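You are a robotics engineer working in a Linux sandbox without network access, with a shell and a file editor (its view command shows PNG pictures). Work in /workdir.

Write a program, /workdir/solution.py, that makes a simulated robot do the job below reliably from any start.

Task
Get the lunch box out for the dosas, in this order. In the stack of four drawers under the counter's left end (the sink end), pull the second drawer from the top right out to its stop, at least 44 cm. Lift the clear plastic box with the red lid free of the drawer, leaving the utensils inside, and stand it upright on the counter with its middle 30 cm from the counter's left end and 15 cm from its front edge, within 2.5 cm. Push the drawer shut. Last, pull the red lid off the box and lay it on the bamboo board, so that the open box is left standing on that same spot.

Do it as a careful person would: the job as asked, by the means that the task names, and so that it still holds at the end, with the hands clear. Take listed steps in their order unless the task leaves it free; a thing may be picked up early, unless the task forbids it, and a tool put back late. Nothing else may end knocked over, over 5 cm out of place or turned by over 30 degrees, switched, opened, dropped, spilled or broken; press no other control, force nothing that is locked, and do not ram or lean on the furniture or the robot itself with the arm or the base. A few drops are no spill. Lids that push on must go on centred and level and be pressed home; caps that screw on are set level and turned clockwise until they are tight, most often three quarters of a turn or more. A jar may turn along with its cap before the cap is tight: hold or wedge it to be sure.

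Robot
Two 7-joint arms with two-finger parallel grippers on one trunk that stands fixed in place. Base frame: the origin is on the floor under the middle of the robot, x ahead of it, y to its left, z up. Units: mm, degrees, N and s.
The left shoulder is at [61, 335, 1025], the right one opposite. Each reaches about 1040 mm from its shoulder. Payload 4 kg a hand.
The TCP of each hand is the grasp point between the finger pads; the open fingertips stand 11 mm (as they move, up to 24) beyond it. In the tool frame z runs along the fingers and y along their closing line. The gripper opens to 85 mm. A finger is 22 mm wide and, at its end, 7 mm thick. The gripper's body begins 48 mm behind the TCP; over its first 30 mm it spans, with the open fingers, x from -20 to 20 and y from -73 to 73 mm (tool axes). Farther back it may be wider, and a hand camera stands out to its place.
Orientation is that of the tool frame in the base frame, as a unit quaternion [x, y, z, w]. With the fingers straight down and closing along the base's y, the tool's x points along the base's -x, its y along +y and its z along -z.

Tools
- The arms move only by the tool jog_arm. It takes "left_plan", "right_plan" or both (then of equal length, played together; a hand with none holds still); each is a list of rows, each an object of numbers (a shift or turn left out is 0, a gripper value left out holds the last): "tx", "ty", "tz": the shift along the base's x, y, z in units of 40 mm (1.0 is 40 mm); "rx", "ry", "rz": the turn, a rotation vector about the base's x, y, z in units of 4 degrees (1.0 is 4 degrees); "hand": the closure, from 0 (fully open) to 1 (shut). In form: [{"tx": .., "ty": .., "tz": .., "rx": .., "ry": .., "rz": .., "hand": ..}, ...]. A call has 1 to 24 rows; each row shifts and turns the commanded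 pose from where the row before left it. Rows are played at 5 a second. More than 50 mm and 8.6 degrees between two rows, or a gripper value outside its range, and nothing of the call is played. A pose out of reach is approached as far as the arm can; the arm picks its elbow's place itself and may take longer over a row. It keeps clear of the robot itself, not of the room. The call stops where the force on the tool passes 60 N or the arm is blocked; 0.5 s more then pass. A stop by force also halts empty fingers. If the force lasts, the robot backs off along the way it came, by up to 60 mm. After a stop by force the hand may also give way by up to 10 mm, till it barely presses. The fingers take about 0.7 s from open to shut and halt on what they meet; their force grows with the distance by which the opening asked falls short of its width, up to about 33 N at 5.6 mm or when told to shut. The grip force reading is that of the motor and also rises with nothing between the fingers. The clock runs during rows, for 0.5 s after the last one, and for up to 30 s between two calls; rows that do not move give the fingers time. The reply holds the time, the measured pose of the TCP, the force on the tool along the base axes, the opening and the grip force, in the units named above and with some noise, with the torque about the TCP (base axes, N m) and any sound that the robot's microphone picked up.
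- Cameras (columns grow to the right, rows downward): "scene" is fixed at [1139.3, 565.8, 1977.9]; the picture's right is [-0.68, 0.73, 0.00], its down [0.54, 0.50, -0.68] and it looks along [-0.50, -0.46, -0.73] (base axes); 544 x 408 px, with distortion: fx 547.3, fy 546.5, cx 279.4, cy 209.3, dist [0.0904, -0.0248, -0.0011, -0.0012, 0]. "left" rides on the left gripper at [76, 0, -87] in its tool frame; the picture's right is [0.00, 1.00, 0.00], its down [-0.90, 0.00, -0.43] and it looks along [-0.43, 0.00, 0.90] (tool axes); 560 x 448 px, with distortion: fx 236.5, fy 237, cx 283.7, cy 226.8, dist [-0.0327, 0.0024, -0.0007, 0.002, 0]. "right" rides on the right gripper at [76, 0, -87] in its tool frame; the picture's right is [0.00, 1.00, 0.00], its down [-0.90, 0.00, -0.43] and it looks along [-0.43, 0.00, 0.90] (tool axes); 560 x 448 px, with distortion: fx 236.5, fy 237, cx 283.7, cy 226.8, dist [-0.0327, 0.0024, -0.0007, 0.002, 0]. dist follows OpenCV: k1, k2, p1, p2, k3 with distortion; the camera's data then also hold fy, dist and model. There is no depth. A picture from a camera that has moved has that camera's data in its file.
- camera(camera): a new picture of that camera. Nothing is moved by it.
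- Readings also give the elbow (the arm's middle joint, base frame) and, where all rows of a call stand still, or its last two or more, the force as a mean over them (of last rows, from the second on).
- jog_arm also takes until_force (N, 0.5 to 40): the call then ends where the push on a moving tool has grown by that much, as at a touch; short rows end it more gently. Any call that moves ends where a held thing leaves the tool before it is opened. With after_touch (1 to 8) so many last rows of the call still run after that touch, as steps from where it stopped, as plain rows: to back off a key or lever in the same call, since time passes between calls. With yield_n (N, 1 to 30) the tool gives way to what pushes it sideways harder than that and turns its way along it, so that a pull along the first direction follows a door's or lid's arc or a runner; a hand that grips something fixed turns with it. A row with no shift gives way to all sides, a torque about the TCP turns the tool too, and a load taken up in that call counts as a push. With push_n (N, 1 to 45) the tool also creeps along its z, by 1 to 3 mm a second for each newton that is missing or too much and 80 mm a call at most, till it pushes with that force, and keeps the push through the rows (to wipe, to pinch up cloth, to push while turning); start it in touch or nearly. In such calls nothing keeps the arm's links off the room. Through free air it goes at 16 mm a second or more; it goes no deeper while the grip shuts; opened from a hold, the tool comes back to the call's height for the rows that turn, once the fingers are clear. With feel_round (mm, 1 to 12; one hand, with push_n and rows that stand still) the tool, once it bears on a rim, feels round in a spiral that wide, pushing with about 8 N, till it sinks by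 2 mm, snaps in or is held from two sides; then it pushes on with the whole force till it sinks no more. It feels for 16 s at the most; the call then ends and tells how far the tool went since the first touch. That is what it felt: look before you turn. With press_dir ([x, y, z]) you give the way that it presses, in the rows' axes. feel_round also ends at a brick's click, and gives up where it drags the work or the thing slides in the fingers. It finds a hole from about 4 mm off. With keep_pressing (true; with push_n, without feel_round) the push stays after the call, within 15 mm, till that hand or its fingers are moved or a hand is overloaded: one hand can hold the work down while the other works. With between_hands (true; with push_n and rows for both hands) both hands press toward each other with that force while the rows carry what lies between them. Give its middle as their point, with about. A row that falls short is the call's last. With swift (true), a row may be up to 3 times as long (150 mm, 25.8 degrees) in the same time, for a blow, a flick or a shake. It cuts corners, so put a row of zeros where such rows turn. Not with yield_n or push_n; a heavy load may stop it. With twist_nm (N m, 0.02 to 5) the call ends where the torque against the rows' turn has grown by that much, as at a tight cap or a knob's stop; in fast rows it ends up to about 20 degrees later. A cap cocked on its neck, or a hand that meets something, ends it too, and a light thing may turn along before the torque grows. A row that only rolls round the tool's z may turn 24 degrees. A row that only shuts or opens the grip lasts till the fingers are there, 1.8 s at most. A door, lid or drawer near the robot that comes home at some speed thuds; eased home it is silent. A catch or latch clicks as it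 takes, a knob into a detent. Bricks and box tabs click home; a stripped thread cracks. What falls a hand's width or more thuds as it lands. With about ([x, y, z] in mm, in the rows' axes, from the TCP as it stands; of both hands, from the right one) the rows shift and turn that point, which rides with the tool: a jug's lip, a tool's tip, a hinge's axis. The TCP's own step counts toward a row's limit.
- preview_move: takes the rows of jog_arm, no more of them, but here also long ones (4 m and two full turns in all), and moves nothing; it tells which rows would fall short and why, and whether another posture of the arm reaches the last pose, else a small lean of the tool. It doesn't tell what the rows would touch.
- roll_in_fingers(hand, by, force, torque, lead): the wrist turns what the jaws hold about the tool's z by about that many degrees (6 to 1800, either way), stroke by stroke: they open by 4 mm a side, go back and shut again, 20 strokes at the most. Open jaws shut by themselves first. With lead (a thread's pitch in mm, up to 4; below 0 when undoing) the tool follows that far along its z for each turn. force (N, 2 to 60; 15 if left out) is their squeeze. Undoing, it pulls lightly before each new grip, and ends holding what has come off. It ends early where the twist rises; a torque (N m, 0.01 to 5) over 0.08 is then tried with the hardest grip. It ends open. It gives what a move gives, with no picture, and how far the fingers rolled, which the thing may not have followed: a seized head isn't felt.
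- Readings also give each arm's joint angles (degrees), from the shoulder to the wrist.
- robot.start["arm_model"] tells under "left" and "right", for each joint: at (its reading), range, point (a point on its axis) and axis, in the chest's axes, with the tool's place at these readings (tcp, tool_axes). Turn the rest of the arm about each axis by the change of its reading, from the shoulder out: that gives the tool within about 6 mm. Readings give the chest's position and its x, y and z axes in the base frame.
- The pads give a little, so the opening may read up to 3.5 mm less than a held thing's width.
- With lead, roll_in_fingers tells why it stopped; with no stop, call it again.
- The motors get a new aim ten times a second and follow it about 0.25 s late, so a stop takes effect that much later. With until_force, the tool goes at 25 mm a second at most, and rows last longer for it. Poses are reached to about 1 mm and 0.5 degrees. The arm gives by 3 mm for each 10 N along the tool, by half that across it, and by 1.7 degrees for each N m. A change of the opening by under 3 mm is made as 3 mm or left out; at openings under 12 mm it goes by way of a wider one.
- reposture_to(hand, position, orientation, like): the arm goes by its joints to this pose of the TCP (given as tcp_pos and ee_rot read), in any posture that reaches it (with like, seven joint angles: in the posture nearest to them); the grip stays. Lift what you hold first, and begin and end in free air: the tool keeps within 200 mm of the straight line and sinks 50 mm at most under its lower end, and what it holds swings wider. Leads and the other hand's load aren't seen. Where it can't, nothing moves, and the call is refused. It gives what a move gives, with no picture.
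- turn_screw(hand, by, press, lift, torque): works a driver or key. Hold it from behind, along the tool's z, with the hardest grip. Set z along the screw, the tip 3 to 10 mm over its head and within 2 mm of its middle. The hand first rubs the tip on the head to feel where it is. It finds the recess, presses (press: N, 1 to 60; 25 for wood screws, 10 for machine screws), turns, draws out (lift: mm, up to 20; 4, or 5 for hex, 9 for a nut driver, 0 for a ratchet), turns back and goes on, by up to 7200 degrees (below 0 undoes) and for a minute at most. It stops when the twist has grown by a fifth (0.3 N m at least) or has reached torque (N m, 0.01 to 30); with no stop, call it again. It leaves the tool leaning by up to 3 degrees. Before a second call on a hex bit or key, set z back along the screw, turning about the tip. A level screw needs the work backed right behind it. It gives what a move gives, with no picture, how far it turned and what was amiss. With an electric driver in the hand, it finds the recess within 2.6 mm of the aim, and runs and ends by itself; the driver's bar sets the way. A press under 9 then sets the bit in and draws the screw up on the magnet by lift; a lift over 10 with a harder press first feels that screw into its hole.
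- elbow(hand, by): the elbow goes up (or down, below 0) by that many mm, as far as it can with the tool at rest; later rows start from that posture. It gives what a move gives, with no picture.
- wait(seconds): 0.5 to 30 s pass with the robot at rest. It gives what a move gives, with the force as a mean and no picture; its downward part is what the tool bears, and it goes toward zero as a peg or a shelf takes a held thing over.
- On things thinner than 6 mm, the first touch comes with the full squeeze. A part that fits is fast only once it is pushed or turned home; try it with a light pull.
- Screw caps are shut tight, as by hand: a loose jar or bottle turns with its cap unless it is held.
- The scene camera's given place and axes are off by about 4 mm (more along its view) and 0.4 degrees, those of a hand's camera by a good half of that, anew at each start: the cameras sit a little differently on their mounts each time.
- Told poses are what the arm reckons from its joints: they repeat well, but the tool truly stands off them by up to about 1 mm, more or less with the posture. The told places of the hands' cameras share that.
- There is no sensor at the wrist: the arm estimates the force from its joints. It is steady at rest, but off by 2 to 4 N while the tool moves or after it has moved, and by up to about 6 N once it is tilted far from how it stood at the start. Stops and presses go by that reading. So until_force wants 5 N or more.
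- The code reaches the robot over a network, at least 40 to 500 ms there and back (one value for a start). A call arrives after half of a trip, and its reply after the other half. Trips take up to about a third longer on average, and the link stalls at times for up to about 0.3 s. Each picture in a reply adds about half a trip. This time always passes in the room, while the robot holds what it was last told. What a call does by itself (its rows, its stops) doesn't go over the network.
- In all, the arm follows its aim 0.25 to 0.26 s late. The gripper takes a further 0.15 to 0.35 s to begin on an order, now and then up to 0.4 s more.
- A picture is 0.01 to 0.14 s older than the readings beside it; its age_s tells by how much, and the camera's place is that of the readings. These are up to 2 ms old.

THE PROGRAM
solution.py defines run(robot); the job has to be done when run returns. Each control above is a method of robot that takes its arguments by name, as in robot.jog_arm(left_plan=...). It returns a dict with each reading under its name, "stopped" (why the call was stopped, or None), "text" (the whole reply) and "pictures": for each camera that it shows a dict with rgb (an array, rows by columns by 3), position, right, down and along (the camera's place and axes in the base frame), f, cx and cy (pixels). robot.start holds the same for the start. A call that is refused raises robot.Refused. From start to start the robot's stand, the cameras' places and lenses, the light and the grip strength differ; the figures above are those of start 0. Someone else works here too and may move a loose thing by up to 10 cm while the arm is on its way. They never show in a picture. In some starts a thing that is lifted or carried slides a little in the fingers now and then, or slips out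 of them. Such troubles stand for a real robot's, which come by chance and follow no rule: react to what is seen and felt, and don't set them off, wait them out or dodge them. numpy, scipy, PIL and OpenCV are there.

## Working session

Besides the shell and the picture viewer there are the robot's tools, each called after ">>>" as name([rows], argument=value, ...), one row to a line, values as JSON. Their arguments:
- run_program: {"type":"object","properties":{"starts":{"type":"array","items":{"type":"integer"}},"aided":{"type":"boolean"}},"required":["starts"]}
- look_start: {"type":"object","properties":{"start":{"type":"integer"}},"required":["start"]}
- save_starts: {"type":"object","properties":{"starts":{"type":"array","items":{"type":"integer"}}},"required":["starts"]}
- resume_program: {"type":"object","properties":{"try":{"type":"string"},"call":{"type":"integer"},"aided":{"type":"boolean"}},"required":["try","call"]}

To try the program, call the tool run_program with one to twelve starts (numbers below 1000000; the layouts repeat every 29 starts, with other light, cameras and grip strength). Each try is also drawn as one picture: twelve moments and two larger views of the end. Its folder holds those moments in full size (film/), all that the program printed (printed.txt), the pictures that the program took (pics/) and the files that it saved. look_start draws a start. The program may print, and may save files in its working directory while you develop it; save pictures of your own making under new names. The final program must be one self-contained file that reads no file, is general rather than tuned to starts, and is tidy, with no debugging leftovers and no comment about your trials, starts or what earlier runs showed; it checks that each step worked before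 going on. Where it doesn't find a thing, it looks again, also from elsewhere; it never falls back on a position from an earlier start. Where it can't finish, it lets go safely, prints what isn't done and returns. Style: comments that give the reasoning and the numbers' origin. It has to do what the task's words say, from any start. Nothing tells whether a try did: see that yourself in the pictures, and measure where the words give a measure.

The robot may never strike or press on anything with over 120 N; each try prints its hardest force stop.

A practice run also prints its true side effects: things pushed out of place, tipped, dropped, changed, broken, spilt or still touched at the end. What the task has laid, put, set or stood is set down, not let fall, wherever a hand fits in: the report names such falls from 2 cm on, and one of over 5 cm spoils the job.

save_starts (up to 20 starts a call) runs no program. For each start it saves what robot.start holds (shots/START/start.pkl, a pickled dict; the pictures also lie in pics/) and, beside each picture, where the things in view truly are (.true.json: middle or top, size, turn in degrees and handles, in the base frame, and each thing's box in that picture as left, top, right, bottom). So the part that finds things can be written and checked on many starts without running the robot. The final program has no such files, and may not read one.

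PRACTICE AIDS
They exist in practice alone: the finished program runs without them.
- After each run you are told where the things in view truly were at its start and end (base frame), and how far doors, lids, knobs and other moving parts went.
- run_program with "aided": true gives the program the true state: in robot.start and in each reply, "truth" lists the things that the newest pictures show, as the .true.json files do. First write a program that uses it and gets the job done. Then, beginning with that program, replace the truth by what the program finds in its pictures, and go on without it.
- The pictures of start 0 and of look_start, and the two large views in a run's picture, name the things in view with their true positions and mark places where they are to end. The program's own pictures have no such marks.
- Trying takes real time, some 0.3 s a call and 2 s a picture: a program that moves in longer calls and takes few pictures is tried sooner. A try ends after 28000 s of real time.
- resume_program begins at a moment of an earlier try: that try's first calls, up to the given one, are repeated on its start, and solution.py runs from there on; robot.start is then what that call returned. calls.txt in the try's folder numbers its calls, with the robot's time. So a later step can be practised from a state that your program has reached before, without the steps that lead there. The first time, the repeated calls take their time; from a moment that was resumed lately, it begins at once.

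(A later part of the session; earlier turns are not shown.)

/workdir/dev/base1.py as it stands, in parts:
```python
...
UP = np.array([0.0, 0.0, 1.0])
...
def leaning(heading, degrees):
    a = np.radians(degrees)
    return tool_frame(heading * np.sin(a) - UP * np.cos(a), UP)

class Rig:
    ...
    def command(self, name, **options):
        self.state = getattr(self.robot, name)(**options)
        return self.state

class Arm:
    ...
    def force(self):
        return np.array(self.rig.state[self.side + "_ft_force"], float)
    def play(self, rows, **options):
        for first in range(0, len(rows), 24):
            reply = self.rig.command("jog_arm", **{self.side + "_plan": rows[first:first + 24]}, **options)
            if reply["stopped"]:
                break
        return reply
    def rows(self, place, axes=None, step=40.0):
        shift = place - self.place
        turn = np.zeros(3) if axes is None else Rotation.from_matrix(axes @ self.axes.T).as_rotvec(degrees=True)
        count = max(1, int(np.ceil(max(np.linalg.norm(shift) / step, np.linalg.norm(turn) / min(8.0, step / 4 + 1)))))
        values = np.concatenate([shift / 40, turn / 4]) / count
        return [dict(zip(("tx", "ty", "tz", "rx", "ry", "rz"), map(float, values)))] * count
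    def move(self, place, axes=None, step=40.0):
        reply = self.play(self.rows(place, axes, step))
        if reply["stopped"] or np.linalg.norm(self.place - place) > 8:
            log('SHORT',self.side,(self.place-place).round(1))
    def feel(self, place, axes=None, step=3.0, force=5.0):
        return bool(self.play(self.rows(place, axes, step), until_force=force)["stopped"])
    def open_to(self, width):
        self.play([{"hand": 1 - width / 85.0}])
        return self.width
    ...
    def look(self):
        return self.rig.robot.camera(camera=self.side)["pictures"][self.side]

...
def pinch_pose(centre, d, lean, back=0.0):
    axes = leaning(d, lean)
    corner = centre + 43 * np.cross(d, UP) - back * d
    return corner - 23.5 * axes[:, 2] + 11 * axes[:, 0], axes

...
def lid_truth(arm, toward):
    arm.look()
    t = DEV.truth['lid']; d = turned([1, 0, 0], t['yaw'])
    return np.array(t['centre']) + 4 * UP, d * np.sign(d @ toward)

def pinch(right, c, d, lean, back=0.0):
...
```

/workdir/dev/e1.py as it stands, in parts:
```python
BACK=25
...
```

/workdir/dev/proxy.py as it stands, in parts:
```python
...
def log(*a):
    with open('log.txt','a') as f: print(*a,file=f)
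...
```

>>> run_program(starts=[46,33,36,55,39,42,49,51,38,54,40,44], aided=true)

```text
start 46: the program ran to its end; ended at 196 s after 102 calls; force stops 0; side effects: none; picture: runs/018_start46/film.png
truly, at the start (base frame, mm): second left drawer unit drawer middle [890.0, -29.0, 636.0], slid to 0.0 (shut 0.0, open 475.0); counter front strip top [345.0, -542.0, 900.0], turned -128.0 degrees
truly, at the end (base frame, mm): second left drawer unit drawer middle [890.0, -29.0, 636.0], slid to 0.0 (shut 0.0, open 475.0); food box middle [801.0, 3.0, 930.0], turned 175.0 degrees; counter front strip top [345.0, -542.0, 900.0], turned -128.0 degrees; lid middle [764.0, -495.0, 936.0], turned 168.0 degrees; bamboo board middle [763.0, -493.0, 909.0], turned -128.0 degrees; steel ladle middle [559.0, -736.0, 916.0], turned -40.0 degrees; water jug middle [929.0, -186.0, 972.0], turned 72.0 degrees; red check tea towel middle [908.0, -740.0, 903.0], its own corners [[785.0, -774.0, 901.0], [789.0, -778.0, 903.0], [793.0, -771.0, 904.0], [792.0, -768.0, 907.0]], 26% lying open; salt tin lid middle [1041.0, -554.0, 956.0], turned -128.0 degrees; salt tin middle [1041.0, -554.0, 925.0], turned -128.0 degrees; kitchen scale tare button middle [985.0, -8.0, 919.0], slid to -0.0 (shut 0.0, open 2.0); teaspoon middle [999.0, -616.0, 907.0], turned -43.0 degrees; top left drawer unit drawer middle [890.0, -29.0, 780.0], slid to 0.0 (shut 0.0, open 475.0)
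truly, parts that move: second left drawer unit drawer slides from 0 (shut) to 475 (open) mm: 0 at the start, 0 to 475 on the way, 0 at the end; kitchen scale tare button slides from 0 (shut) to 2 (open) mm: -0 at the start, -0 to -0 on the way, -0 at the end; top left drawer unit drawer slides from 0 (shut) to 475 (open) mm: 0 at the start, 0 to 0 on the way, 0 at the end; third left drawer unit drawer slides from 0 (shut) to 475 (open) mm: 0 at the start, 0 to 0 on the way, 0 at the end; left pan cupboard door turns from 0 (shut) to 108 (open) degrees: 0 at the start, 0 to 0 on the way, 0 at the end; dial turns from 0 (shut) to 355 (open) degrees: 0 at the start, 0 to 0 on the way, 0 at the end
tug 18 True 12.1

start 33: the program ran to its end; ended at 194 s after 102 calls; force stops 0; side effects: none; picture: runs/018_start33/film.png
truly, at the start (base frame, mm): second left drawer unit drawer middle [838.0, -13.0, 636.0], slid to 0.0 (shut 0.0, open 475.0); counter front strip top [293.0, -526.0, 900.0], turned -128.0 degrees
truly, at the end (base frame, mm): second left drawer unit drawer middle [838.0, -13.0, 636.0], slid to -0.0 (shut 0.0, open 475.0); food box middle [749.0, 19.0, 930.0], turned 176.0 degrees; lid middle [712.0, -478.0, 936.0], turned 167.0 degrees; bamboo board middle [710.0, -476.0, 909.0], turned -128.0 degrees; steel ladle middle [507.0, -720.0, 916.0], turned -40.0 degrees; water jug middle [876.0, -170.0, 972.0], turned 72.0 degrees; red check tea towel middle [855.0, -724.0, 903.0], its own corners [[732.0, -757.0, 901.0], [737.0, -762.0, 903.0], [740.0, -755.0, 904.0], [740.0, -752.0, 907.0]], 26% lying open; salt tin lid middle [989.0, -537.0, 956.0], turned -128.0 degrees; kitchen scale tare button middle [932.0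, 9.0, 919.0], slid to -0.0 (shut 0.0, open 2.0); salt tin middle [989.0, -537.0, 925.0], turned -128.0 degrees; teaspoon middle [946.0, -599.0, 907.0], turned -43.0 degrees; top left drawer unit drawer middle [838.0, -13.0, 780.0], slid to 0.0 (shut 0.0, open 475.0)
truly, parts that move: second left drawer unit drawer slides from 0 (shut) to 475 (open) mm: 0 at the start, 0 to 463.3 on the way, -0 at the end; kitchen scale tare button slides from 0 (shut) to 2 (open) mm: -0 at the start, -0 to -0 on the way, -0 at the end; top left drawer unit drawer slides from 0 (shut) to 475 (open) mm: 0 at the start, 0 to 0 on the way, 0 at the end; third left drawer unit drawer slides from 0 (shut) to 475 (open) mm: 0 at the start, 0 to 0 on the way, 0 at the end; left pan cupboard door turns from 0 (shut) to 108 (open) degrees: 0 at the start, 0 to 0 on the way, 0 at the end; dial turns from 0 (shut) to 355 (open) degrees: 0 at the start, 0 to 0 on the way, 0 at the end
tug 18 True 12.0

start 36: the program ran to its end; ended at 189 s after 104 calls; force stops 0; side effects: none; picture: runs/018_start36/film.png
truly, at the start (base frame, mm): second left drawer unit drawer middle [839.0, -26.0, 636.0], slid to 0.0 (shut 0.0, open 475.0); counter front strip top [284.0, -528.0, 900.0], turned -129.0 degrees
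truly, at the end (base frame, mm): second left drawer unit drawer middle [838.0, -26.0, 636.0], slid to 0.1 (shut 0.0, open 475.0); food box middle [751.0, 10.0, 930.0], turned 176.0 degrees; lid middle [705.0, -490.0, 936.0], turned 167.0 degrees; bamboo board middle [702.0, -487.0, 909.0], turned -129.0 degrees; steel ladle middle [493.0, -726.0, 916.0], turned -41.0 degrees; water jug middle [874.0, -184.0, 972.0], turned 71.0 degrees; red check tea towel middle [842.0, -738.0, 903.0], its own corners [[718.0, -768.0, 901.0], [723.0, -773.0, 903.0], [726.0, -766.0, 904.0], [726.0, -763.0, 907.0]], 26% lying open; salt tin lid middle [979.0, -554.0, 956.0], turned -129.0 degrees; salt tin middle [979.0, -554.0, 925.0], turned -129.0 degrees; kitchen scale tare button middle [934.0, -7.0, 919.0], slid to -0.0 (shut 0.0, open 2.0); teaspoon middle [936.0, -615.0, 907.0], turned -44.0 degrees; top left drawer unit drawer middle [839.0, -26.0, 780.0], slid to 0.0 (shut 0.0, open 475.0)
truly, parts that move: second left drawer unit drawer slides from 0 (shut) to 475 (open) mm: 0 at the start, 0 to 470.1 on the way, 0.1 at the end; kitchen scale tare button slides from 0 (shut) to 2 (open) mm: -0 at the start, -0 to -0 on the way, -0 at the end; top left drawer unit drawer slides from 0 (shut) to 475 (open) mm: 0 at the start, 0 to 0 on the way, 0 at the end; third left drawer unit drawer slides from 0 (shut) to 475 (open) mm: 0 at the start, 0 to 0 on the way, 0 at the end; left pan cupboard door turns from 0 (shut) to 108 (open) degrees: 0 at the start, 0 to 0 on the way, 0 at the end; blender speed dial turns from 0 (shut) to 120 (open) degrees: 0 at the start, 0 to 0 on the way, 0 at the end; dial turns from 0 (shut) to 355 (open) degrees: 0 at the start, 0 to 0 on the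 way, 0 at the end
tug 24 True 11.9

start 55: the program ran to its end; ended at 159 s after 102 calls; force stops 0; side effects: none; picture: runs/018_start55/film.png
truly, at the start (base frame, mm): second left drawer unit drawer middle [842.0, -7.0, 636.0], slid to 0.0 (shut 0.0, open 475.0); water jug middle [880.0, -165.0, 972.0], turned 72.0 degrees
truly, at the end (base frame, mm): second left drawer unit drawer middle [842.0, -7.0, 636.0], slid to 0.0 (shut 0.0, open 475.0); food box middle [752.0, 26.0, 930.0], turned 177.0 degrees; counter front strip top [295.0, -519.0, 900.0], turned -128.0 degrees; lid middle [714.0, -472.0, 936.0], turned 168.0 degrees; bamboo board middle [713.0, -471.0, 909.0], turned -128.0 degrees; steel ladle middle [509.0, -713.0, 916.0], turned -40.0 degrees; water jug middle [880.0, -165.0, 972.0], turned 72.0 degrees; red check tea towel middle [857.0, -719.0, 903.0], its own corners [[734.0, -751.0, 901.0], [739.0, -756.0, 903.0], [742.0, -749.0, 904.0], [742.0, -746.0, 907.0]], 26% lying open; salt tin lid middle [991.0, -532.0, 956.0], turned -128.0 degrees; kitchen scale tare button middle [936.0, 14.0, 919.0], slid to -0.0 (shut 0.0, open 2.0); salt tin middle [991.0, -532.0, 925.0], turned -128.0 degrees; teaspoon middle [949.0, -594.0, 907.0], turned -43.0 degrees; top left drawer unit drawer middle [842.0, -7.0, 780.0], slid to 0.0 (shut 0.0, open 475.0)
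truly, parts that move: second left drawer unit drawer slides from 0 (shut) to 475 (open) mm: 0 at the start, 0 to 469.1 on the way, 0 at the end; kitchen scale tare button slides from 0 (shut) to 2 (open) mm: -0 at the start, -0 to -0 on the way, -0 at the end; top left drawer unit drawer slides from 0 (shut) to 475 (open) mm: 0 at the start, 0 to 0 on the way, 0 at the end; third left drawer unit drawer slides from 0 (shut) to 475 (open) mm: 0 at the start, 0 to 0 on the way, 0 at the end; left pan cupboard door turns from 0 (shut) to 108 (open) degrees: 0 at the start, 0 to 0 on the way, 0 at the end; dial turns from 0 (shut) to 355 (open) degrees: 0 at the start, 0 to 0 on the way, 0 at the end
tug 18 True 12.0

start 39: the program ran to its end; ended at 170 s after 109 calls; force stops 0; side effects: none; picture: runs/018_start39/film.png
truly, at the start (base frame, mm): second left drawer unit drawer middle [896.0, -111.0, 636.0], slid to 0.0 (shut 0.0, open 475.0); counter front strip top [303.0, -567.0, 900.0], turned -134.0 degrees
truly, at the end (base frame, mm): second left drawer unit drawer middle [896.0, -111.0, 636.0], slid to -0.0 (shut 0.0, open 475.0); food box middle [726.0, -558.0, 948.0], turned 161.0 degrees; counter front strip top [303.0, -567.0, 900.0], turned -134.0 degrees; lid middle [726.0, -558.0, 977.0], turned 161.0 degrees; bamboo board middle [722.0, -560.0, 909.0], turned -134.0 degrees; steel ladle middle [496.0, -782.0, 916.0], turned -46.0 degrees; water jug middle [919.0, -271.0, 972.0], turned 66.0 degrees; red check tea towel middle [842.0, -820.0, 903.0], its own corners [[717.0, -841.0, 901.0], [721.0, -846.0, 903.0], [725.0, -840.0, 904.0], [725.0, -837.0, 907.0]], 26% lying open; salt tin lid middle [994.0, -648.0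, 956.0], turned -134.0 degrees; kitchen scale tare button middle [992.0, -99.0, 919.0], slid to -0.0 (shut 0.0, open 2.0); salt tin middle [994.0, -648.0, 925.0], turned -134.0 degrees; teaspoon middle [946.0, -706.0, 907.0], turned -49.0 degrees; top left drawer unit drawer middle [896.0, -111.0, 780.0], slid to 0.0 (shut 0.0, open 475.0)
truly, parts that move: second left drawer unit drawer slides from 0 (shut) to 475 (open) mm: 0 at the start, 0 to 475 on the way, -0 at the end; kitchen scale tare button slides from 0 (shut) to 2 (open) mm: -0 at the start, -0 to -0 on the way, -0 at the end; top left drawer unit drawer slides from 0 (shut) to 475 (open) mm: 0 at the start, 0 to 0 on the way, 0 at the end; third left drawer unit drawer slides from 0 (shut) to 475 (open) mm: 0 at the start, 0 to 0 on the way, 0 at the end; left pan cupboard door turns from 0 (shut) to 108 (open) degrees: 0 at the start, 0 to 0 on the way, 0 at the end; dial turns from 0 (shut) to 355 (open) degrees: 0 at the start, 0 to 0 on the way, 0 at the end
tug 44 False 12.0

start 42: the program ran to its end; ended at 179 s after 102 calls; force stops 0; side effects: none; picture: runs/018_start42/film.png
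truly, at the start (base frame, mm): second left drawer unit drawer middle [881.0, -91.0, 636.0], slid to 0.0 (shut 0.0, open 475.0); counter front strip top [306.0, -571.0, 900.0], turned -131.0 degrees
truly, at the end (base frame, mm): second left drawer unit drawer middle [881.0, -91.0, 636.0], slid to 0.0 (shut 0.0, open 475.0); food box middle [795.0, -55.0, 930.0], turned 171.0 degrees; lid middle [728.0, -547.0, 936.0], turned 162.0 degrees; bamboo board middle [725.0, -546.0, 909.0], turned -131.0 degrees; steel ladle middle [508.0, -777.0, 916.0], turned -43.0 degrees; water jug middle [910.0, -250.0, 972.0], turned 69.0 degrees; red check tea towel middle [855.0, -802.0, 903.0], its own corners [[731.0, -828.0, 901.0], [735.0, -833.0, 903.0], [739.0, -826.0, 904.0], [739.0, -823.0, 907.0]], 26% lying open; salt tin lid middle [1000.0, -624.0, 956.0], turned -131.0 degrees; kitchen scale tare button middle [976.0, -76.0, 919.0], slid to -0.0 (shut 0.0, open 2.0); salt tin middle [1000.0, -624.0, 925.0], turned -131.0 degrees; teaspoon middle [954.0, -683.0, 907.0], turned -46.0 degrees; top left drawer unit drawer middle [881.0, -91.0, 780.0], slid to 0.0 (shut 0.0, open 475.0)
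truly, parts that move: second left drawer unit drawer slides from 0 (shut) to 475 (open) mm: 0 at the start, 0 to 475 on the way, 0 at the end; kitchen scale tare button slides from 0 (shut) to 2 (open) mm: -0 at the start, -0 to -0 on the way, -0 at the end; top left drawer unit drawer slides from 0 (shut) to 475 (open) mm: 0 at the start, 0 to 0 on the way, 0 at the end; third left drawer unit drawer slides from 0 (shut) to 475 (open) mm: 0 at the start, 0 to 0 on the way, 0 at the end; left pan cupboard door turns from 0 (shut) to 108 (open) degrees: 0 at the start, 0 to 0 on the way, 0 at the end; dial turns from 0 (shut) to 355 (open) degrees: 0 at the start, 0 to 0 on the way, 0 at the end
tug 18 True 12.1

start 49: the program crashed; ended at 120 s after 63 calls; force stops 0; side effects: none; picture: runs/018_start49/film.png
truly, at the start (base frame, mm): second left drawer unit drawer middle [807.0, -286.0, 636.0], slid to 0.0 (shut 0.0, open 475.0); counter front strip top [155.0, -654.0, 900.0], turned -142.0 degrees; water jug middle [807.0, -448.0, 972.0], turned 58.0 degrees
truly, at the end (base frame, mm): second left drawer unit drawer middle [807.0, -286.0, 636.0], slid to 0.0 (shut 0.0, open 475.0); food box middle [726.0, -232.0, 930.0], turned 159.0 degrees; counter front strip top [155.0, -654.0, 900.0], turned -142.0 degrees; lid middle [726.0, -232.0, 959.0], turned 159.0 degrees; water jug middle [807.0, -448.0, 972.0], turned 58.0 degrees
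truly, parts that move: second left drawer unit drawer slides from 0 (shut) to 475 (open) mm: 0 at the start, 0 to 475 on the way, 0 at the end; kitchen scale tare button slides from 0 (shut) to 2 (open) mm: -0 at the start, -0 to -0 on the way, -0 at the end; top left drawer unit drawer slides from 0 (shut) to 475 (open) mm: 0 at the start, 0 to 0 on the way, 0 at the end; third left drawer unit drawer slides from 0 (shut) to 475 (open) mm: 0 at the start, 0 to 0 on the way, 0 at the end; left pan cupboard door turns from 0 (shut) to 108 (open) degrees: 0 at the start, 0 to 0 on the way, 0 at the end
Traceback (most recent call last):
  File "solution.py", line 250, in run
    _run(DEV)
    ~~~~^^^^^
  File "solution.py", line 180, in run
    left.swing(c - 260 * d + 110 * UP, RL, [75, 30, 32, 113, -65, -31, 30])
    ~~~~~~~~~~^^^^^^^^^^^^^^^^^^^^^^^^^^^^^^^^^^^^^^^^^^^^^^^^^^^^^^^^^^^^^
  File "solution.py", line 76, in swing
    self.rig.command("reposture_to", hand=self.side, position=place.tolist(),
    ~~~~~~~~~~~~~~~~^^^^^^^^^^^^^^^^^^^^^^^^^^^^^^^^^^^^^^^^^^^^^^^^^^^^^^^^^
  File "solution.py", line 36, in command
    self.state = getattr(self.robot, name)(**options)
                 ~~~~~~~~~~~~~~~~~~~~~~~~~^^^^^^^^^^^
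  File "solution.py", line 231, in call
    try: r=fn(**k)
           ~~^^^^^
Refused: it found no way there; nothing moved

start 51: the program ran to its end; ended at 195 s after 108 calls; force stops 0; side effects: none; picture: runs/018_start51/film.png
truly, at the start (base frame, mm): second left drawer unit drawer middle [908.0, -177.0, 636.0], slid to 0.0 (shut 0.0, open 475.0); counter front strip top [286.0, -594.0, 900.0], turned -138.0 degrees
truly, at the end (base frame, mm): second left drawer unit drawer middle [908.0, -177.0, 636.0], slid to 0.1 (shut 0.0, open 475.0); food box middle [826.0, -133.0, 930.0], turned 165.0 degrees; counter front strip top [286.0, -594.0, 900.0], turned -138.0 degrees; bamboo board middle [706.0, -614.0, 909.0], turned -138.0 degrees; lid middle [739.0, -253.0, 908.0], turned 162.0 degrees; steel ladle middle [465.0, -821.0, 916.0], turned -50.0 degrees; water jug middle [920.0, -339.0, 972.0], turned 62.0 degrees; red check tea towel middle [808.0, -882.0, 903.0], its own corners [[682.0, -894.0, 901.0], [685.0, -900.0, 903.0], [690.0, -893.0, 904.0], [690.0, -890.0, 907.0]], 26% lying open; salt tin lid middle [971.0, -720.0, 956.0], turned -138.0 degrees; salt tin middle [971.0, -720.0, 925.0], turned -138.0 degrees; kitchen scale tare button middle [1005.0, -172.0, 919.0], slid to -0.0 (shut 0.0, open 2.0); teaspoon middle [919.0, -774.0, 907.0], turned -53.0 degrees; top left drawer unit drawer middle [908.0, -177.0, 780.0], slid to 0.0 (shut 0.0, open 475.0)
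truly, parts that move: second left drawer unit drawer slides from 0 (shut) to 475 (open) mm: 0 at the start, 0 to 475 on the way, 0.1 at the end; kitchen scale tare button slides from 0 (shut) to 2 (open) mm: -0 at the start, -0 to -0 on the way, -0 at the end; top left drawer unit drawer slides from 0 (shut) to 475 (open) mm: 0 at the start, 0 to 0 on the way, 0 at the end; third left drawer unit drawer slides from 0 (shut) to 475 (open) mm: 0 at the start, 0 to 0 on the way, 0 at the end; left pan cupboard door turns from 0 (shut) to 108 (open) degrees: 0 at the start, 0 to 0 on the way, 0 at the end; dial turns from 0 (shut) to 355 (open) degrees: 0 at the start, 0 to 0 on the way, 0 at the end
tug 44 True 12.0

start 38: the program ran to its end; ended at 176 s after 102 calls; force stops 0; side effects: none; picture: runs/018_start38/film.png
truly, at the start (base frame, mm): second left drawer unit drawer middle [848.0, -259.0, 636.0], slid to 0.0 (shut 0.0, open 475.0)
truly, at the end (base frame, mm): second left drawer unit drawer middle [848.0, -259.0, 636.0], slid to 0.0 (shut 0.0, open 475.0); food box middle [769.0, -211.0, 930.0], turned 160.0 degrees; counter front strip top [206.0, -643.0, 900.0], turned -140.0 degrees; lid middle [625.0, -687.0, 936.0], turned 148.0 degrees; bamboo board middle [624.0, -685.0, 909.0], turned -140.0 degrees; steel ladle middle [373.0, -879.0, 916.0], turned -52.0 degrees; water jug middle [852.0, -421.0, 972.0], turned 60.0 degrees; salt tin lid middle [883.0, -804.0, 956.0], turned -140.0 degrees; red check tea towel middle [713.0, -957.0, 903.0], its own corners [[586.0, -963.0, 901.0], [589.0, -969.0, 903.0], [594.0, -963.0, 904.0], [594.0, -960.0, 907.0]], 26% lying open; salt tin middle [883.0, -804.0, 925.0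], turned -140.0 degrees; kitchen scale tare button middle [945.0, -258.0, 919.0], slid to -0.0 (shut 0.0, open 2.0); teaspoon middle [829.0, -855.0, 907.0], turned -55.0 degrees; top left drawer unit drawer middle [848.0, -259.0, 780.0], slid to 0.0 (shut 0.0, open 475.0); flour tin lid middle [966.0, -567.0, 1006.0], turned -140.0 degrees
truly, parts that move: second left drawer unit drawer slides from 0 (shut) to 475 (open) mm: 0 at the start, 0 to 475 on the way, 0 at the end; kitchen scale tare button slides from 0 (shut) to 2 (open) mm: -0 at the start, -0 to -0 on the way, -0 at the end; top left drawer unit drawer slides from 0 (shut) to 475 (open) mm: 0 at the start, 0 to 0 on the way, 0 at the end; third left drawer unit drawer slides from 0 (shut) to 475 (open) mm: 0 at the start, 0 to 0 on the way, 0 at the end; left pan cupboard door turns from 0 (shut) to 108 (open) degrees: 0 at the start, 0 to 0 on the way, 0 at the end; dial turns from 0 (shut) to 355 (open) degrees: 0 at the start, 0 to 0 on the way, 0 at the end
tug 18 True 11.9

start 54: the program ran to its end; ended at 171 s after 102 calls; force stops 0; side effects: none; picture: runs/018_start54/film.png
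truly, at the start (base frame, mm): second left drawer unit drawer middle [842.0, -56.0, 636.0], slid to 0.0 (shut 0.0, open 475.0); counter front strip top [286.0, -557.0, 900.0], turned -129.0 degrees
truly, at the end (base frame, mm): second left drawer unit drawer middle [842.0, -56.0, 636.0], slid to -0.0 (shut 0.0, open 475.0); food box middle [754.0, -22.0, 930.0], turned 174.0 degrees; counter front strip top [286.0, -557.0, 900.0], turned -129.0 degrees; lid middle [701.0, -517.0, 936.0], turned 165.0 degrees; bamboo board middle [704.0, -517.0, 909.0], turned -129.0 degrees; steel ladle middle [495.0, -756.0, 916.0], turned -41.0 degrees; water jug middle [877.0, -214.0, 972.0], turned 71.0 degrees; red check tea towel middle [844.0, -768.0, 903.0], its own corners [[720.0, -798.0, 901.0], [725.0, -803.0, 903.0], [728.0, -796.0, 904.0], [728.0, -793.0, 907.0]], 26% lying open; salt tin lid middle [981.0, -584.0, 956.0], turned -129.0 degrees; salt tin middle [981.0, -584.0, 925.0], turned -129.0 degrees; kitchen scale tare button middle [937.0, -37.0, 919.0], slid to -0.0 (shut 0.0, open 2.0); teaspoon middle [938.0, -645.0, 907.0], turned -44.0 degrees; top left drawer unit drawer middle [842.0, -56.0, 780.0], slid to 0.0 (shut 0.0, open 475.0)
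truly, parts that move: second left drawer unit drawer slides from 0 (shut) to 475 (open) mm: 0 at the start, 0 to 475 on the way, -0 at the end; kitchen scale tare button slides from 0 (shut) to 2 (open) mm: -0 at the start, -0 to -0 on the way, -0 at the end; top left drawer unit drawer slides from 0 (shut) to 475 (open) mm: 0 at the start, 0 to 0 on the way, 0 at the end; third left drawer unit drawer slides from 0 (shut) to 475 (open) mm: 0 at the start, 0 to 0 on the way, 0 at the end; left pan cupboard door turns from 0 (shut) to 108 (open) degrees: 0 at the start, 0 to 0 on the way, 0 at the end; dial turns from 0 (shut) to 355 (open) degrees: 0 at the start, 0 to 0 on the way, 0 at the end
tug 18 True 12.0

start 40: the program crashed; ended at 20 s after 10 calls; force stops 0; side effects: none; picture: runs/018_start40/film.png
truly, at the start (base frame, mm): second left drawer unit drawer middle [826.0, -100.0, 636.0], slid to 0.0 (shut 0.0, open 475.0); counter front strip top [255.0, -584.0, 900.0], turned -131.0 degrees
truly, at the end (base frame, mm): second left drawer unit drawer middle [826.0, -100.0, 636.0], slid to 0.0 (shut 0.0, open 475.0)
truly, parts that move: second left drawer unit drawer slides from 0 (shut) to 475 (open) mm: 0 at the start, 0 to 0 on the way, 0 at the end; kitchen scale tare button slides from 0 (shut) to 2 (open) mm: -0 at the start, -0 to -0 on the way, -0 at the end; top left drawer unit drawer slides from 0 (shut) to 475 (open) mm: 0 at the start, 0 to 0 on the way, 0 at the end
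Traceback (most recent call last):
  File "solution.py", line 250, in run
    _run(DEV)
    ~~~~^^^^^
  File "solution.py", line 131, in run
    left.swing(P(300, 280, 900), drawer_axes(u, n, 35, 10), [-45, 65, -55, 130, 10, -20, -23])
    ~~~~~~~~~~^^^^^^^^^^^^^^^^^^^^^^^^^^^^^^^^^^^^^^^^^^^^^^^^^^^^^^^^^^^^^^^^^^^^^^^^^^^^^^^^
  File "solution.py", line 76, in swing
    self.rig.command("reposture_to", hand=self.side, position=place.tolist(),
    ~~~~~~~~~~~~~~~~^^^^^^^^^^^^^^^^^^^^^^^^^^^^^^^^^^^^^^^^^^^^^^^^^^^^^^^^^
  File "solution.py", line 36, in command
    self.state = getattr(self.robot, name)(**options)
                 ~~~~~~~~~~~~~~~~~~~~~~~~~^^^^^^^^^^^
  File "solution.py", line 231, in call
    try: r=fn(**k)
           ~~^^^^^
Refused: it found no way there; nothing moved

start 44: the program ran to its end; ended at 159 s after 102 calls; force stops 0; side effects: none; picture: runs/018_start44/film.png
truly, at the start (base frame, mm): second left drawer unit drawer middle [879.0, -226.0, 636.0], slid to 0.0 (shut 0.0, open 475.0); counter front strip top [240.0, -616.0, 900.0], turned -140.0 degrees
truly, at the end (base frame, mm): second left drawer unit drawer middle [879.0, -226.0, 636.0], slid to -0.0 (shut 0.0, open 475.0); food box middle [799.0, -179.0, 930.0], turned 163.0 degrees; counter front strip top [240.0, -616.0, 900.0], turned -140.0 degrees; lid middle [658.0, -655.0, 936.0], turned 152.0 degrees; bamboo board middle [659.0, -654.0, 909.0], turned -140.0 degrees; steel ladle middle [410.0, -850.0, 916.0], turned -52.0 degrees; water jug middle [885.0, -388.0, 972.0], turned 60.0 degrees; red check tea towel middle [750.0, -926.0, 903.0], its own corners [[623.0, -933.0, 901.0], [626.0, -938.0, 903.0], [631.0, -932.0, 904.0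], [631.0, -929.0, 907.0]], 26% lying open; salt tin lid middle [919.0, -771.0, 956.0], turned -140.0 degrees; kitchen scale tare button middle [976.0, -225.0, 919.0], slid to -0.0 (shut 0.0, open 2.0); salt tin middle [919.0, -771.0, 925.0], turned -140.0 degrees; teaspoon middle [865.0, -823.0, 907.0], turned -55.0 degrees; top left drawer unit drawer middle [879.0, -226.0, 780.0], slid to 0.0 (shut 0.0, open 475.0)
truly, parts that move: second left drawer unit drawer slides from 0 (shut) to 475 (open) mm: 0 at the start, 0 to 475 on the way, -0 at the end; kitchen scale tare button slides from 0 (shut) to 2 (open) mm: -0 at the start, -0 to -0 on the way, -0 at the end; top left drawer unit drawer slides from 0 (shut) to 475 (open) mm: 0 at the start, 0 to 0 on the way, 0 at the end; third left drawer unit drawer slides from 0 (shut) to 475 (open) mm: 0 at the start, 0 to 0 on the way, 0 at the end; left pan cupboard door turns from 0 (shut) to 108 (open) degrees: 0 at the start, 0 to 0 on the way, 0 at the end; blender speed dial turns from 0 (shut) to 120 (open) degrees: 0 at the start, 0 to 0 on the way, 0 at the end; dial turns from 0 (shut) to 355 (open) degrees: 0 at the start, 0 to 0 on the way, 0 at the end
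tug 18 True 11.9
```

```bash
cd /workdir; for s in 39 51; do echo == $s; sed -n '/hold error/,$p' runs/018_start$s/log.txt | cut -c1-175 | sed 's/, None)/)/g' | head -34; done; for s in 40 49; do tail -4 runs/018_start$s/log.txt | cut -c1-200; done; grep -h "SHORT\|lean" runs/018_*/log.txt | sort | uniq -c
```

```text
== 39
hold error [ 0.3 -0.2  0.6]
78 t133 open_to:73 L [760.9, -60.1, 922.2] F [-0.9, 0.2, -0.6] w 77.5 q [53, 55, 24, 87, -45, -24, 12] 
79 camera left look:79 [('lid', [810.0, -70.0, 959.0], 169.0, 0)]
80 t136  L [761.8, -60.5, 922.0] F [-7.9, 3.8, 19.5] w 77.5 q [53, 56, 24, 88, -43, -27, 11] {'push_n': 20}
81 t136  R [778.9, -107.4, 992.1] F [6.4, 1.5, -11.4] w 12.0 q [16, 55, -20, 36, 31, 74, -40] 
82 t138  R [779.7, -108.4, 991.1] F [4.6, -0.3, 3.9] w 12.0 q [16, 54, -20, 38, 31, 72, -41] 
83 t138  R [779.6, -107.6, 992.3] F [7.7, 0.5, -10.2] w 12.0 q [17, 55, -20, 34, 31, 75, -40] 
84 t139  R [779.5, -109.1, 991.1] F [3.5, -0.7, 4.9] w 12.0 q [16, 54, -20, 38, 31, 72, -41] 
85 t140  R [779.5, -107.9, 993.0] F [6.3, -0.5, -10.3] w 12.0 q [17, 56, -20, 33, 30, 76, -39] 
86 t141  R [779.6, -108.8, 991.6] F [6.1, -2.6, 5.0] w 12.0 q [16, 54, -19, 38, 30, 72, -41] 
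87 t142  R [780.0, -108.7, 992.0] F [4.9, 2.2, 0.2] w 12.0 q [17, 57, -18, 31, 29, 78, -38] 
      ! ['stops so far: 1', 'stopped in row 1 (right hand): the arm was blocked; the commanded pose is now the measured one']
88 t144  R [780.7, -109.4, 989.8] F [3.0, -0.5, 3.1] w 12.0 q [17, 54, -17, 37, 29, 72, -40] 
      ! ['stops so far: 2', 'stopped in row 2 (right hand): the arm was blocked; the commanded pose is now the measured one']
89 t146  R [782.0, -109.0, 991.0] F [0.3, 2.0, -3.1] w 12.0 q [18, 57, -17, 30, 28, 78, -38] 
      ! ['stops so far: 3', 'stopped in row 6 (right hand): the arm was blocked; the commanded pose is now the measured one']
SHORT right [  1.3   0.4 -40. ]
90 camera left look:79 [('lid', [812.0, -72.0, 960.0], 169.0, 1)]
91 camera right look:79 [('lid', [813.0, -72.0, 960.0], 169.0, 1)]
92 t149  L [762.7, -61.6, 922.1] F [3.1, -1.2, 4.9] w 77.5 q [53, 55, 24, 87, -44, -26, 11] {'push_n': 5}
      ! ['stops so far: 3']
93 t150 open_to:73 L [762.7, -61.8, 922.0] F [0.6, 0.1, -2.3] w 85.2 q [53, 55, 24, 87, -44, -26, 11] 
      ! ['stops so far: 3']
94 t152  L [702.0, -49.8, 921.6] F [1.4, 0.1, -3.5] w 85.2 q [56, 50, 22, 99, -43, -32, 9] 
      ! ['stops so far: 3']
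95 t154  L [603.5, -32.1, 981.6] F [0.1, -0.9, -1.2] w 85.2 q [68, 37, 25, 114, -50, -35, 14] 
      ! ['stops so far: 3']
96 camera left look:79 [('food box', [812.0, -72.0, 931.0], 169.0, 1), ('lid', [812.0, -72.0, 960.0], 169.0, 1)]
97 t157  R [579.2, -278.2, 1026.2] F [-0.3, 1.5, 0.1] w 12.0 q [-3, 18, -18, 95, 21, 49, -40] 
      ! ['stops so far: 3']
98 camera right look:79 [('food box', [614.0, -242.0, 967.0], 165.0, 2), ('lid', [613.0, -242.0, 996.0], 165.0, 2), ('bamboo board', [722.0, -560.0, 909.0], -134.0
99 t159  R [531.2, -425.1, 1126.7] F [0.4, 2.4, -0.7] w 12.0 q [-21, 7, -14, 89, 7, 62, -14] 
      ! ['stops so far: 3']
100 camera right look:79 [('food box', [569.0, -392.0, 1068.0], 161.0, 2), ('lid', [568.0, -392.0, 1097.0], 161.0, 2), ('bamboo board', [722.0, -560.0, 909.0], -13
== 51
hold error [-0.2 -0.2  0. ]
78 t150 open_to:73 L [775.0, -117.3, 922.4] F [1.1, -2.4, -2.0] w 77.6 q [52, 58, 23, 79, -45, -20, 16] 
79 camera left look:79 [('lid', [824.0, -130.0, 959.0], 165.0, 0)]
80 t153  L [776.6, -117.9, 922.3] F [-7.7, 2.1, 19.2] w 77.6 q [52, 58, 21, 79, -43, -23, 14] {'push_n': 20}
81 t154  R [790.2, -166.7, 993.8] F [3.0, -1.3, -11.5] w 12.0 q [12, 54, -18, 37, 29, 73, -40] 
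82 t155  R [791.0, -167.7, 992.4] F [0.3, -3.0, 1.1] w 12.0 q [12, 53, -18, 39, 29, 72, -41] 
83 t156  R [789.9, -165.9, 994.9] F [2.4, -1.7, -11.9] w 12.0 q [13, 54, -18, 36, 29, 74, -40] 
84 t157  R [790.4, -167.8, 993.4] F [1.2, -2.5, 1.2] w 12.0 q [12, 53, -17, 40, 29, 71, -41] 
85 t158  R [789.7, -166.0, 996.2] F [2.6, -1.6, -12.1] w 12.0 q [13, 55, -17, 34, 28, 76, -39] 
86 t160  R [790.6, -167.8, 994.1] F [-1.2, -5.0, 1.2] w 12.0 q [12, 53, -17, 40, 28, 71, -41] 
87 t160  R [788.8, -163.9, 1037.9] F [-0.4, 0.1, -2.0] w 12.0 q [14, 53, -17, 30, 27, 79, -37] 
      ! ['heard: pop']
88 t162  R [789.7, -164.6, 1028.8] F [-2.3, 1.9, -0.3] w 12.0 q [14, 53, -17, 32, 28, 78, -38] 
89 camera left look:79 [('food box', [828.0, -134.0, 931.0], 165.0, 0), ('lid', [825.0, -130.0, 997.0], 164.0, 3)]
90 camera right look:79 [('food box', [828.0, -134.0, 930.0], 165.0, 0), ('lid', [825.0, -130.0, 997.0], 164.0, 3)]
91 t166  L [777.7, -119.9, 917.3] F [5.3, -5.3, 5.9] w 76.5 q [52, 58, 23, 77, -46, -19, 16] {'push_n': 5}
92 t168 open_to:73 L [777.3, -119.8, 916.9] F [0.7, -2.1, -3.8] w 85.1 q [53, 58, 24, 77, -47, -18, 16] 
93 t170  L [717.8, -102.6, 914.5] F [2.2, -3.0, -0.1] w 85.1 q [55, 53, 19, 91, -41, -29, 11] 
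SHORT left [-1.5  1.7 -8.4]
94 t172  L [620.8, -75.8, 973.0] F [1.7, -2.3, -2.6] w 85.1 q [64, 40, 21, 108, -45, -34, 14] 
95 camera left look:79 [('food box', [826.0, -133.0, 930.0], 165.0, 0), ('lid', [826.0, -130.0, 996.0], 164.0, 3)]
96 t174  R [709.7, -225.0, 1027.7] F [-1.4, 0.9, -0.6] w 0.0 q [6, 36, -17, 65, 26, 63, -43] 
      ! ['stopped in row 5 (right hand): the held thing left the tool; the commanded pose is now the measured one']
SHORT right [128.4  97.7   1.8]
97 camera right look:79 [('food box', [826.0, -133.0, 930.0], 165.0, 0), ('lid', [739.0, -253.0, 908.0], 162.0, 180), ('bamboo board', [706.0, -614.0, 909.0], -138
98 t178  R [522.1, -465.4, 1127.4] F [-1.3, -0.1, -0.9] w 0.0 q [-26, 7, -14, 89, 7, 62, -13] 
99 camera right look:79 [('food box', [826.0, -133.0, 930.0], 165.0, 0), ('lid', [739.0, -253.0, 908.0], 162.0, 180), ('bamboo board', [706.0, -614.0, 909.0], -138
100 t182  R [668.5, -645.3, 997.3] F [-2.7, 1.8, 0.1] w 0.0 q [-34, 39, -12, 65, 8, 54, 0] 
101 camera right look:79 [('food box', [826.0, -133.0, 930.0], 165.0, 0), ('bamboo board', [706.0, -614.0, 909.0], -138.0, 0), ('lid', [739.0, -253.0, 908.0], 162.
102 t186 feel:71 R [668.7, -644.9, 961.0] F [0.6, -0.1, 0.0] w 0.0 q [-34, 40, -12, 69, 8, 48, -1] {'until_force': 5.0}
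      ! ["stopped in row 14 (right hand): the force on the tool changed by as much as was asked; the commanded pose now lies on the row's line, as far along as the tool got"]
lay error [ 0.4  0.2 -6.9]
103 t188 open_to:73 R [668.7, -644.9, 960.9] F [0.6, -0.2, 0.1] w 33.9 q [-34, 40, -12, 69, 8, 48, -1] 
104 t190  R [667.8, -646.2, 1010.7] F [-2.1, -1.0, -1.7] w 33.9 q [-34, 38, -12, 64, 7, 56, 0] 
7 t17  R [687.6, 34.6, 1079.3] F [-1.3, 0.5, -0.4] w 85.1 q [3, 40, -42, 66, 18, 44, 12] 
8 camera right look:79 []
9 t20  R [448.8, -11.5, 1129.5] F [-0.8, -0.6, -0.3] w 85.1 q [-27, 4, -63, 103, -9, 37, 20] 
10 reposture_to swing:76 REFUSED it found no way there; nothing moved
drawer 0.0
61 t118  L [525.9, 185.4, 1051.1] F [1.1, -0.9, 0.3] w 34.4 q [-63, 40, -78, 111, -18, 30, -20] 
62 t120 open_to:73 L [526.4, 185.1, 1050.6] F [1.0, -0.8, 1.0] w 85.2 q [-63, 40, -78, 111, -18, 30, -20] 
63 reposture_to swing:76 REFUSED it found no way there; nothing moved
      1 SHORT left [ -2.    2.4 -11.8]
      1 SHORT left [-1.5  1.7 -8.4]
      1 SHORT left [-2.   1.6 -8.3]
      1 SHORT right [  1.3   0.4 -40. ]
      1 SHORT right [ 1.3  0.9 10. ]
      1 SHORT right [128.4  97.7   1.8]
     13 lean 22
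      2 lean 23
      1 lean 24
      1 lean 25
      2 lean 26
      1 lean 27
      1 lean 30
```

```bash
cd /workdir
cat > dev/e2.py <<'E'
def run(robot):
    rig = Rig(robot); left, right = rig.left, rig.right
    rig.command('wait',seconds=0.5)
    c, d = lid_truth(right, np.array([1.,0,0]))
    hold = c - 50 * d - 42 * UP; RL = leaning(d, 68)
    if MODE=='short':
        e=np.cross(UP,d)
        c, _ = c,d
        R=leaning(e,15); p=c+79*d-4*e-23.5*R[:,2]+11*R[:,0]
        right.move(p+60*UP,R); right.move(p+12*UP,R); right.feel(p-10*UP,R,step=2); log('err',right.place-p); right.move(right.place+1.6*UP); right.open_to(0)
    else:
        c, d = pinch(right, c, d, 22, MODE)
    left.move(hold - 90 * d + 25 * UP, RL)
    left.move(hold - 60 * d + 3 * UP, RL, step=20)
    left.feel(hold, RL, step=5, force=6)
    left.open_to(0)
    rig.command('wait',seconds=1); F0=right.force
    left.play([{}] * 8, push_n=30, press_dir=[0, 0, -1], keep_pressing=True)
    F=[]
    for k in range(40):
        r = right.play([{'tz': 1.2 / 40}] + [{}] * 4)
        F.append(round(float(-right.force[2]),1))
        if 'pop' in r['text'] or right.width < 5 or r['stopped']: break
    print('F',F0,F,'pop' in r['text'],right.width)
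    right.look(); left.look()
E
(cat dev/base1.py; echo "MODE='short'"; cat dev/e2.py dev/proxy.py) > solution.py
```

```text
(no output)
```

>>> resume_program(try="014_start4", call=29, aided=true)

```text
start 4: the program ran to its end; ended at 127 s after 26 calls; force stops 0; side effects: tiffin box is still touched; picture: runs/019_start4/film.png
truly, at the start (base frame, mm): second left drawer unit drawer middle [838.0, -12.0, 636.0], slid to 0.0 (shut 0.0, open 475.0); counter front strip top [293.0, -526.0, 900.0], turned -128.0 degrees; water jug middle [876.0, -170.0, 972.0], turned 72.0 degrees
truly, at the end (base frame, mm): second left drawer unit drawer middle [522.0, 235.0, 636.0], slid to 400.7 (shut 0.0, open 475.0); food box middle [619.0, -136.0, 935.0], turned 172.0 degrees; counter front strip top [293.0, -526.0, 900.0], turned -128.0 degrees; lid middle [618.0, -136.0, 964.0], turned 172.0 degrees; water jug middle [876.0, -170.0, 972.0], turned 72.0 degrees; kitchen scale tare button middle [932.0, 9.0, 919.0], slid to -0.0 (shut 0.0, open 2.0); top left drawer unit drawer middle [838.0, -12.0, 780.0], slid to 0.0 (shut 0.0, open 475.0); bamboo board middle [710.0, -476.0, 909.0], turned -128.0 degrees; flour tin lid middle [1019.0, -288.0, 1006.0], turned -128.0 degrees; flour tin middle [1019.0, -288.0, 950.0], turned -128.0 degrees; silicone spatula middle [456.0, 109.0, 623.0], turned -38.0 degrees; kitchen scale middle [1034.0, -1.0, 909.0], turned -128.0 degrees; left pan cupboard door middle [454.0, -180.0, 511.0], turned to 0.0 degrees (shut 0.0, open 108.0)
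truly, parts that move: second left drawer unit drawer slides from 0 (shut) to 475 (open) mm: 0 at the start, 0 to 400.7 on the way, 400.7 at the end; top left drawer unit drawer slides from 0 (shut) to 475 (open) mm: 0 at the start, 0 to 0 on the way, 0 at the end; kitchen scale tare button slides from 0 (shut) to 2 (open) mm: -0 at the start, -0 to -0 on the way, -0 at the end; left pan cupboard door turns from 0 (shut) to 108 (open) degrees: 0 at the start, 0 to 0 on the way, 0 at the end
F [-0.8 -0.2  1.5] [-1.7, -0.7, -0.4, -0.9, 2.9, -1.3, -0.8, 2.2, -1.6, -0.5, -0.0] False 0.0
```

```bash
cd /workdir; cut -c1-160 runs/019_start4/log.txt | tail -6; (cat dev/base1.py; echo "MODE=0"; cat dev/e2.py dev/proxy.py) > solution.py
```

```text
22 t122  R [694.8, -141.6, 1001.4] F [0.2, -1.5, 1.6] w 12.2 q [1, 52, -30, 41, 10, 84, 62] 
23 t124  R [694.5, -141.4, 1003.4] F [0.9, -1.7, 0.5] w 11.5 q [1, 51, -30, 41, 10, 84, 62] 
24 t126  R [693.4, -139.7, 1003.4] F [0.1, -0.5, 0.0] w 0.0 q [1, 52, -30, 40, 10, 84, 62] 
      ! ['stopped in row 4 (right hand): the held thing left the tool; the commanded pose is now the measured one']
25 camera right look:79 [('food box', [619.0, -136.0, 934.0], 172.0, 2, None), ('lid', [618.0, -135.0, 963.0], 172.0, 2, None), ('bamboo board', [710.0, -476.0,
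26 camera left look:79 [('food box', [619.0, -136.0, 934.0], 172.0, 2, None), ('lid', [618.0, -136.0, 964.0], 172.0, 2, None), ('bamboo board', [710.0, -476.0, 
```

>>> resume_program(try="014_start4", call=29, aided=true)

```text
start 4: the program ran to its end; ended at 139 s after 35 calls; force stops 0; side effects: tiffin box is still touched; tiffin box/cap is still touched; picture: runs/020_start4/film.png
truly, at the start (base frame, mm): second left drawer unit drawer middle [838.0, -12.0, 636.0], slid to 0.0 (shut 0.0, open 475.0); counter front strip top [293.0, -526.0, 900.0], turned -128.0 degrees; water jug middle [876.0, -170.0, 972.0], turned 72.0 degrees
truly, at the end (base frame, mm): second left drawer unit drawer middle [522.0, 235.0, 636.0], slid to 400.7 (shut 0.0, open 475.0); food box middle [621.0, -136.0, 932.0], turned 171.0 degrees; counter front strip top [293.0, -526.0, 900.0], turned -128.0 degrees; lid middle [617.0, -132.0, 979.0], turned 171.0 degrees; water jug middle [876.0, -170.0, 972.0], turned 72.0 degrees; top left drawer unit drawer middle [838.0, -12.0, 780.0], slid to 0.0 (shut 0.0, open 475.0); bamboo board middle [710.0, -476.0, 909.0], turned -128.0 degrees; silicone spatula middle [456.0, 109.0, 623.0], turned -38.0 degrees; kitchen scale tare button middle [932.0, 9.0, 919.0], slid to -0.0 (shut 0.0, open 2.0); flour tin lid middle [1019.0, -288.0, 1006.0], turned -128.0 degrees; left pan cupboard door middle [454.0, -180.0, 511.0], turned to 0.0 degrees (shut 0.0, open 108.0); flour tin middle [1019.0, -288.0, 950.0], turned -128.0 degrees
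truly, parts that move: second left drawer unit drawer slides from 0 (shut) to 475 (open) mm: 0 at the start, 0 to 400.7 on the way, 400.7 at the end; top left drawer unit drawer slides from 0 (shut) to 475 (open) mm: 0 at the start, 0 to 0 on the way, 0 at the end; kitchen scale tare button slides from 0 (shut) to 2 (open) mm: -0 at the start, -0 to -0 on the way, -0 at the end; left pan cupboard door turns from 0 (shut) to 108 (open) degrees: 0 at the start, 0 to 0 on the way, 0 at the end
F [-0.4 -0.2  0.2] [2.0, 4.0, 4.5, 8.1, 9.1, 11.6, 13.2, 13.0, 13.3, 13.8, 14.7, 15.7, 15.9, 14.1, 16.5, 16.6, 15.0, 0.8] True 12.2
```

```bash
cd /workdir
grep -n "swing\|pinch:104" runs/018_start39/log.txt | cut -c1-150
cat > dev/e4.py <<'E'
def run(robot):
    rig = Rig(robot); left, right = rig.left, rig.right
    rig.command('wait',seconds=0.5)
    c, d = lid_truth(right, np.array([1.,0,0]))
    right.open_to(34); right.move(right.place+20*UP)
    for lean in (18,22,26):
      for roll in (0,10):
        out=[]
        for back in (30,35,40,45,50,55):
            p,R=pinch_pose(c,d,lean,back)
            cor=p+23.5*R[:,2]-11*R[:,0]; Q=Rotation.from_rotvec(d*np.radians(roll)).as_matrix()
            R=Q@R; p=cor+Q@(p-cor)
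            t=robot.preview_move(right_plan=right.rows(p,R,step=10)[:24])['text']
            out.append('ok' if 'every row' in t else t[t.find('('):][:70])
        print(lean,roll,out)
E
cat dev/base1.py dev/e4.py dev/proxy.py > solution.py
```

```text
3:3 t10 swing:76 R [650.4, -199.7, 1170.4] F [1.9, 1.2, 3.3] w 85.2 q [-36, 32, -62, 70, 5, 60, 36] 
10:10 t29 swing:76 L [498.0, 229.4, 900.3] F [-1.1, 0.4, -0.9] w 85.2 q [-65, 59, -69, 130, -3, 0, -18] 
33:30 t57 pinch:104 R [566.0, 288.4, 766.5] F [1.2, 1.5, 2.1] w 34.0 q [42, 70, -28, 50, 41, 41, -26] 
74:63 t113 swing:76 L [554.2, -23.6, 1072.8] F [1.7, 0.2, -3.8] w 84.8 q [80, 23, 32, 116, -70, -31, 37] 
78:66 t117 pinch:104 R [778.3, -107.2, 1048.3] F [1.2, 2.6, 0.1] w 33.5 q [18, 55, -19, 25, 29, 83, -36] 
```

>>> resume_program(try="018_start39", call=78, aided=true)

```text
start 39: the program ran to its end; ended at 141 s after 40 calls; force stops 0; side effects: tiffin box is still touched; picture: runs/021_start39/film.png
truly, at the start (base frame, mm): second left drawer unit drawer middle [896.0, -111.0, 636.0], slid to 0.0 (shut 0.0, open 475.0); counter front strip top [303.0, -567.0, 900.0], turned -134.0 degrees
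truly, at the end (base frame, mm): second left drawer unit drawer middle [896.0, -111.0, 636.0], slid to -0.0 (shut 0.0, open 475.0); food box middle [810.0, -70.0, 930.0], turned 169.0 degrees; counter front strip top [303.0, -567.0, 900.0], turned -134.0 degrees; lid middle [810.0, -70.0, 959.0], turned 169.0 degrees; top left drawer unit drawer middle [896.0, -111.0, 780.0], slid to 0.0 (shut 0.0, open 475.0); water jug middle [919.0, -271.0, 972.0], turned 66.0 degrees; kitchen scale tare button middle [992.0, -99.0, 919.0], slid to -0.0 (shut 0.0, open 2.0); kitchen scale middle [1092.0, -119.0, 909.0], turned -134.0 degrees; flour tin middle [1049.0, -403.0, 950.0], turned -134.0 degrees
truly, parts that move: second left drawer unit drawer slides from 0 (shut) to 475 (open) mm: 0 at the start, 0 to 475 on the way, -0 at the end; kitchen scale tare button slides from 0 (shut) to 2 (open) mm: -0 at the start, -0 to -0 on the way, -0 at the end; top left drawer unit drawer slides from 0 (shut) to 475 (open) mm: 0 at the start, 0 to 0 on the way, 0 at the end; third left drawer unit drawer slides from 0 (shut) to 475 (open) mm: 0 at the start, 0 to 0 on the way, 0 at the end; left pan cupboard door turns from 0 (shut) to 108 (open) degrees: 0 at the start, 0 to 0 on the way, 0 at the end
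18 0 ['ok', 'ok', 'ok', 'ok', 'ok', 'ok']
18 10 ['ok', 'ok', 'ok', 'ok', 'ok', 'ok']
22 0 ['ok', 'ok', 'ok', 'ok', 'ok', 'ok']
22 10 ['ok', 'ok', 'ok', 'ok', 'ok', 'ok']
26 0 ['ok', 'ok', 'ok', 'ok', 'ok', 'ok']
26 10 ['ok', 'ok', 'ok', 'ok', 'ok', 'ok']
```

```bash
cd /workdir; cat > dev/e4.py <<'E'
def run(robot):
    rig = Rig(robot); left, right = rig.left, rig.right
    rig.command('wait',seconds=0.5)
    c, d = lid_truth(right, np.array([1.,0,0]))
    right.open_to(34); right.move(right.place+12*UP)
    for back in (35,40,45,50):
        p,R=pinch_pose(c,d,LEAN,back)
        hit=right.feel(p+12*UP,R); log('back',back,hit,(right.place-p).round(1))
        if hit: break
        right.feel(p-10*UP,R,step=2); e=right.place-p; log('   touch',e.round(1))
        if e[2]>2 or back==BACK: break
        right.move(p+12*UP)
    robot.camera(camera='scene'); left.look()
    right.move(right.place+1.6*UP); right.open_to(0)
    rig.command('wait',seconds=1); F0=right.force
    left.play([{}] * 8, push_n=20, press_dir=[0, 0, -1], keep_pressing=True)
    F=[]
    for k in range(12):
        r = right.play([{'tz': 2 / 40}] + [{}] * 3)
        F.append(round(float(-right.force[2]),1))
        if 'pop' in r['text'] or right.width < 5 or r['stopped']: break
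    print('F',back,F0,F,'pop' in r['text'],right.width)
    right.look(); left.look()
E
(cat dev/base1.py; echo "LEAN=24;BACK=50"; cat dev/e4.py dev/proxy.py) > solution.py
```

```text
(no output)
```

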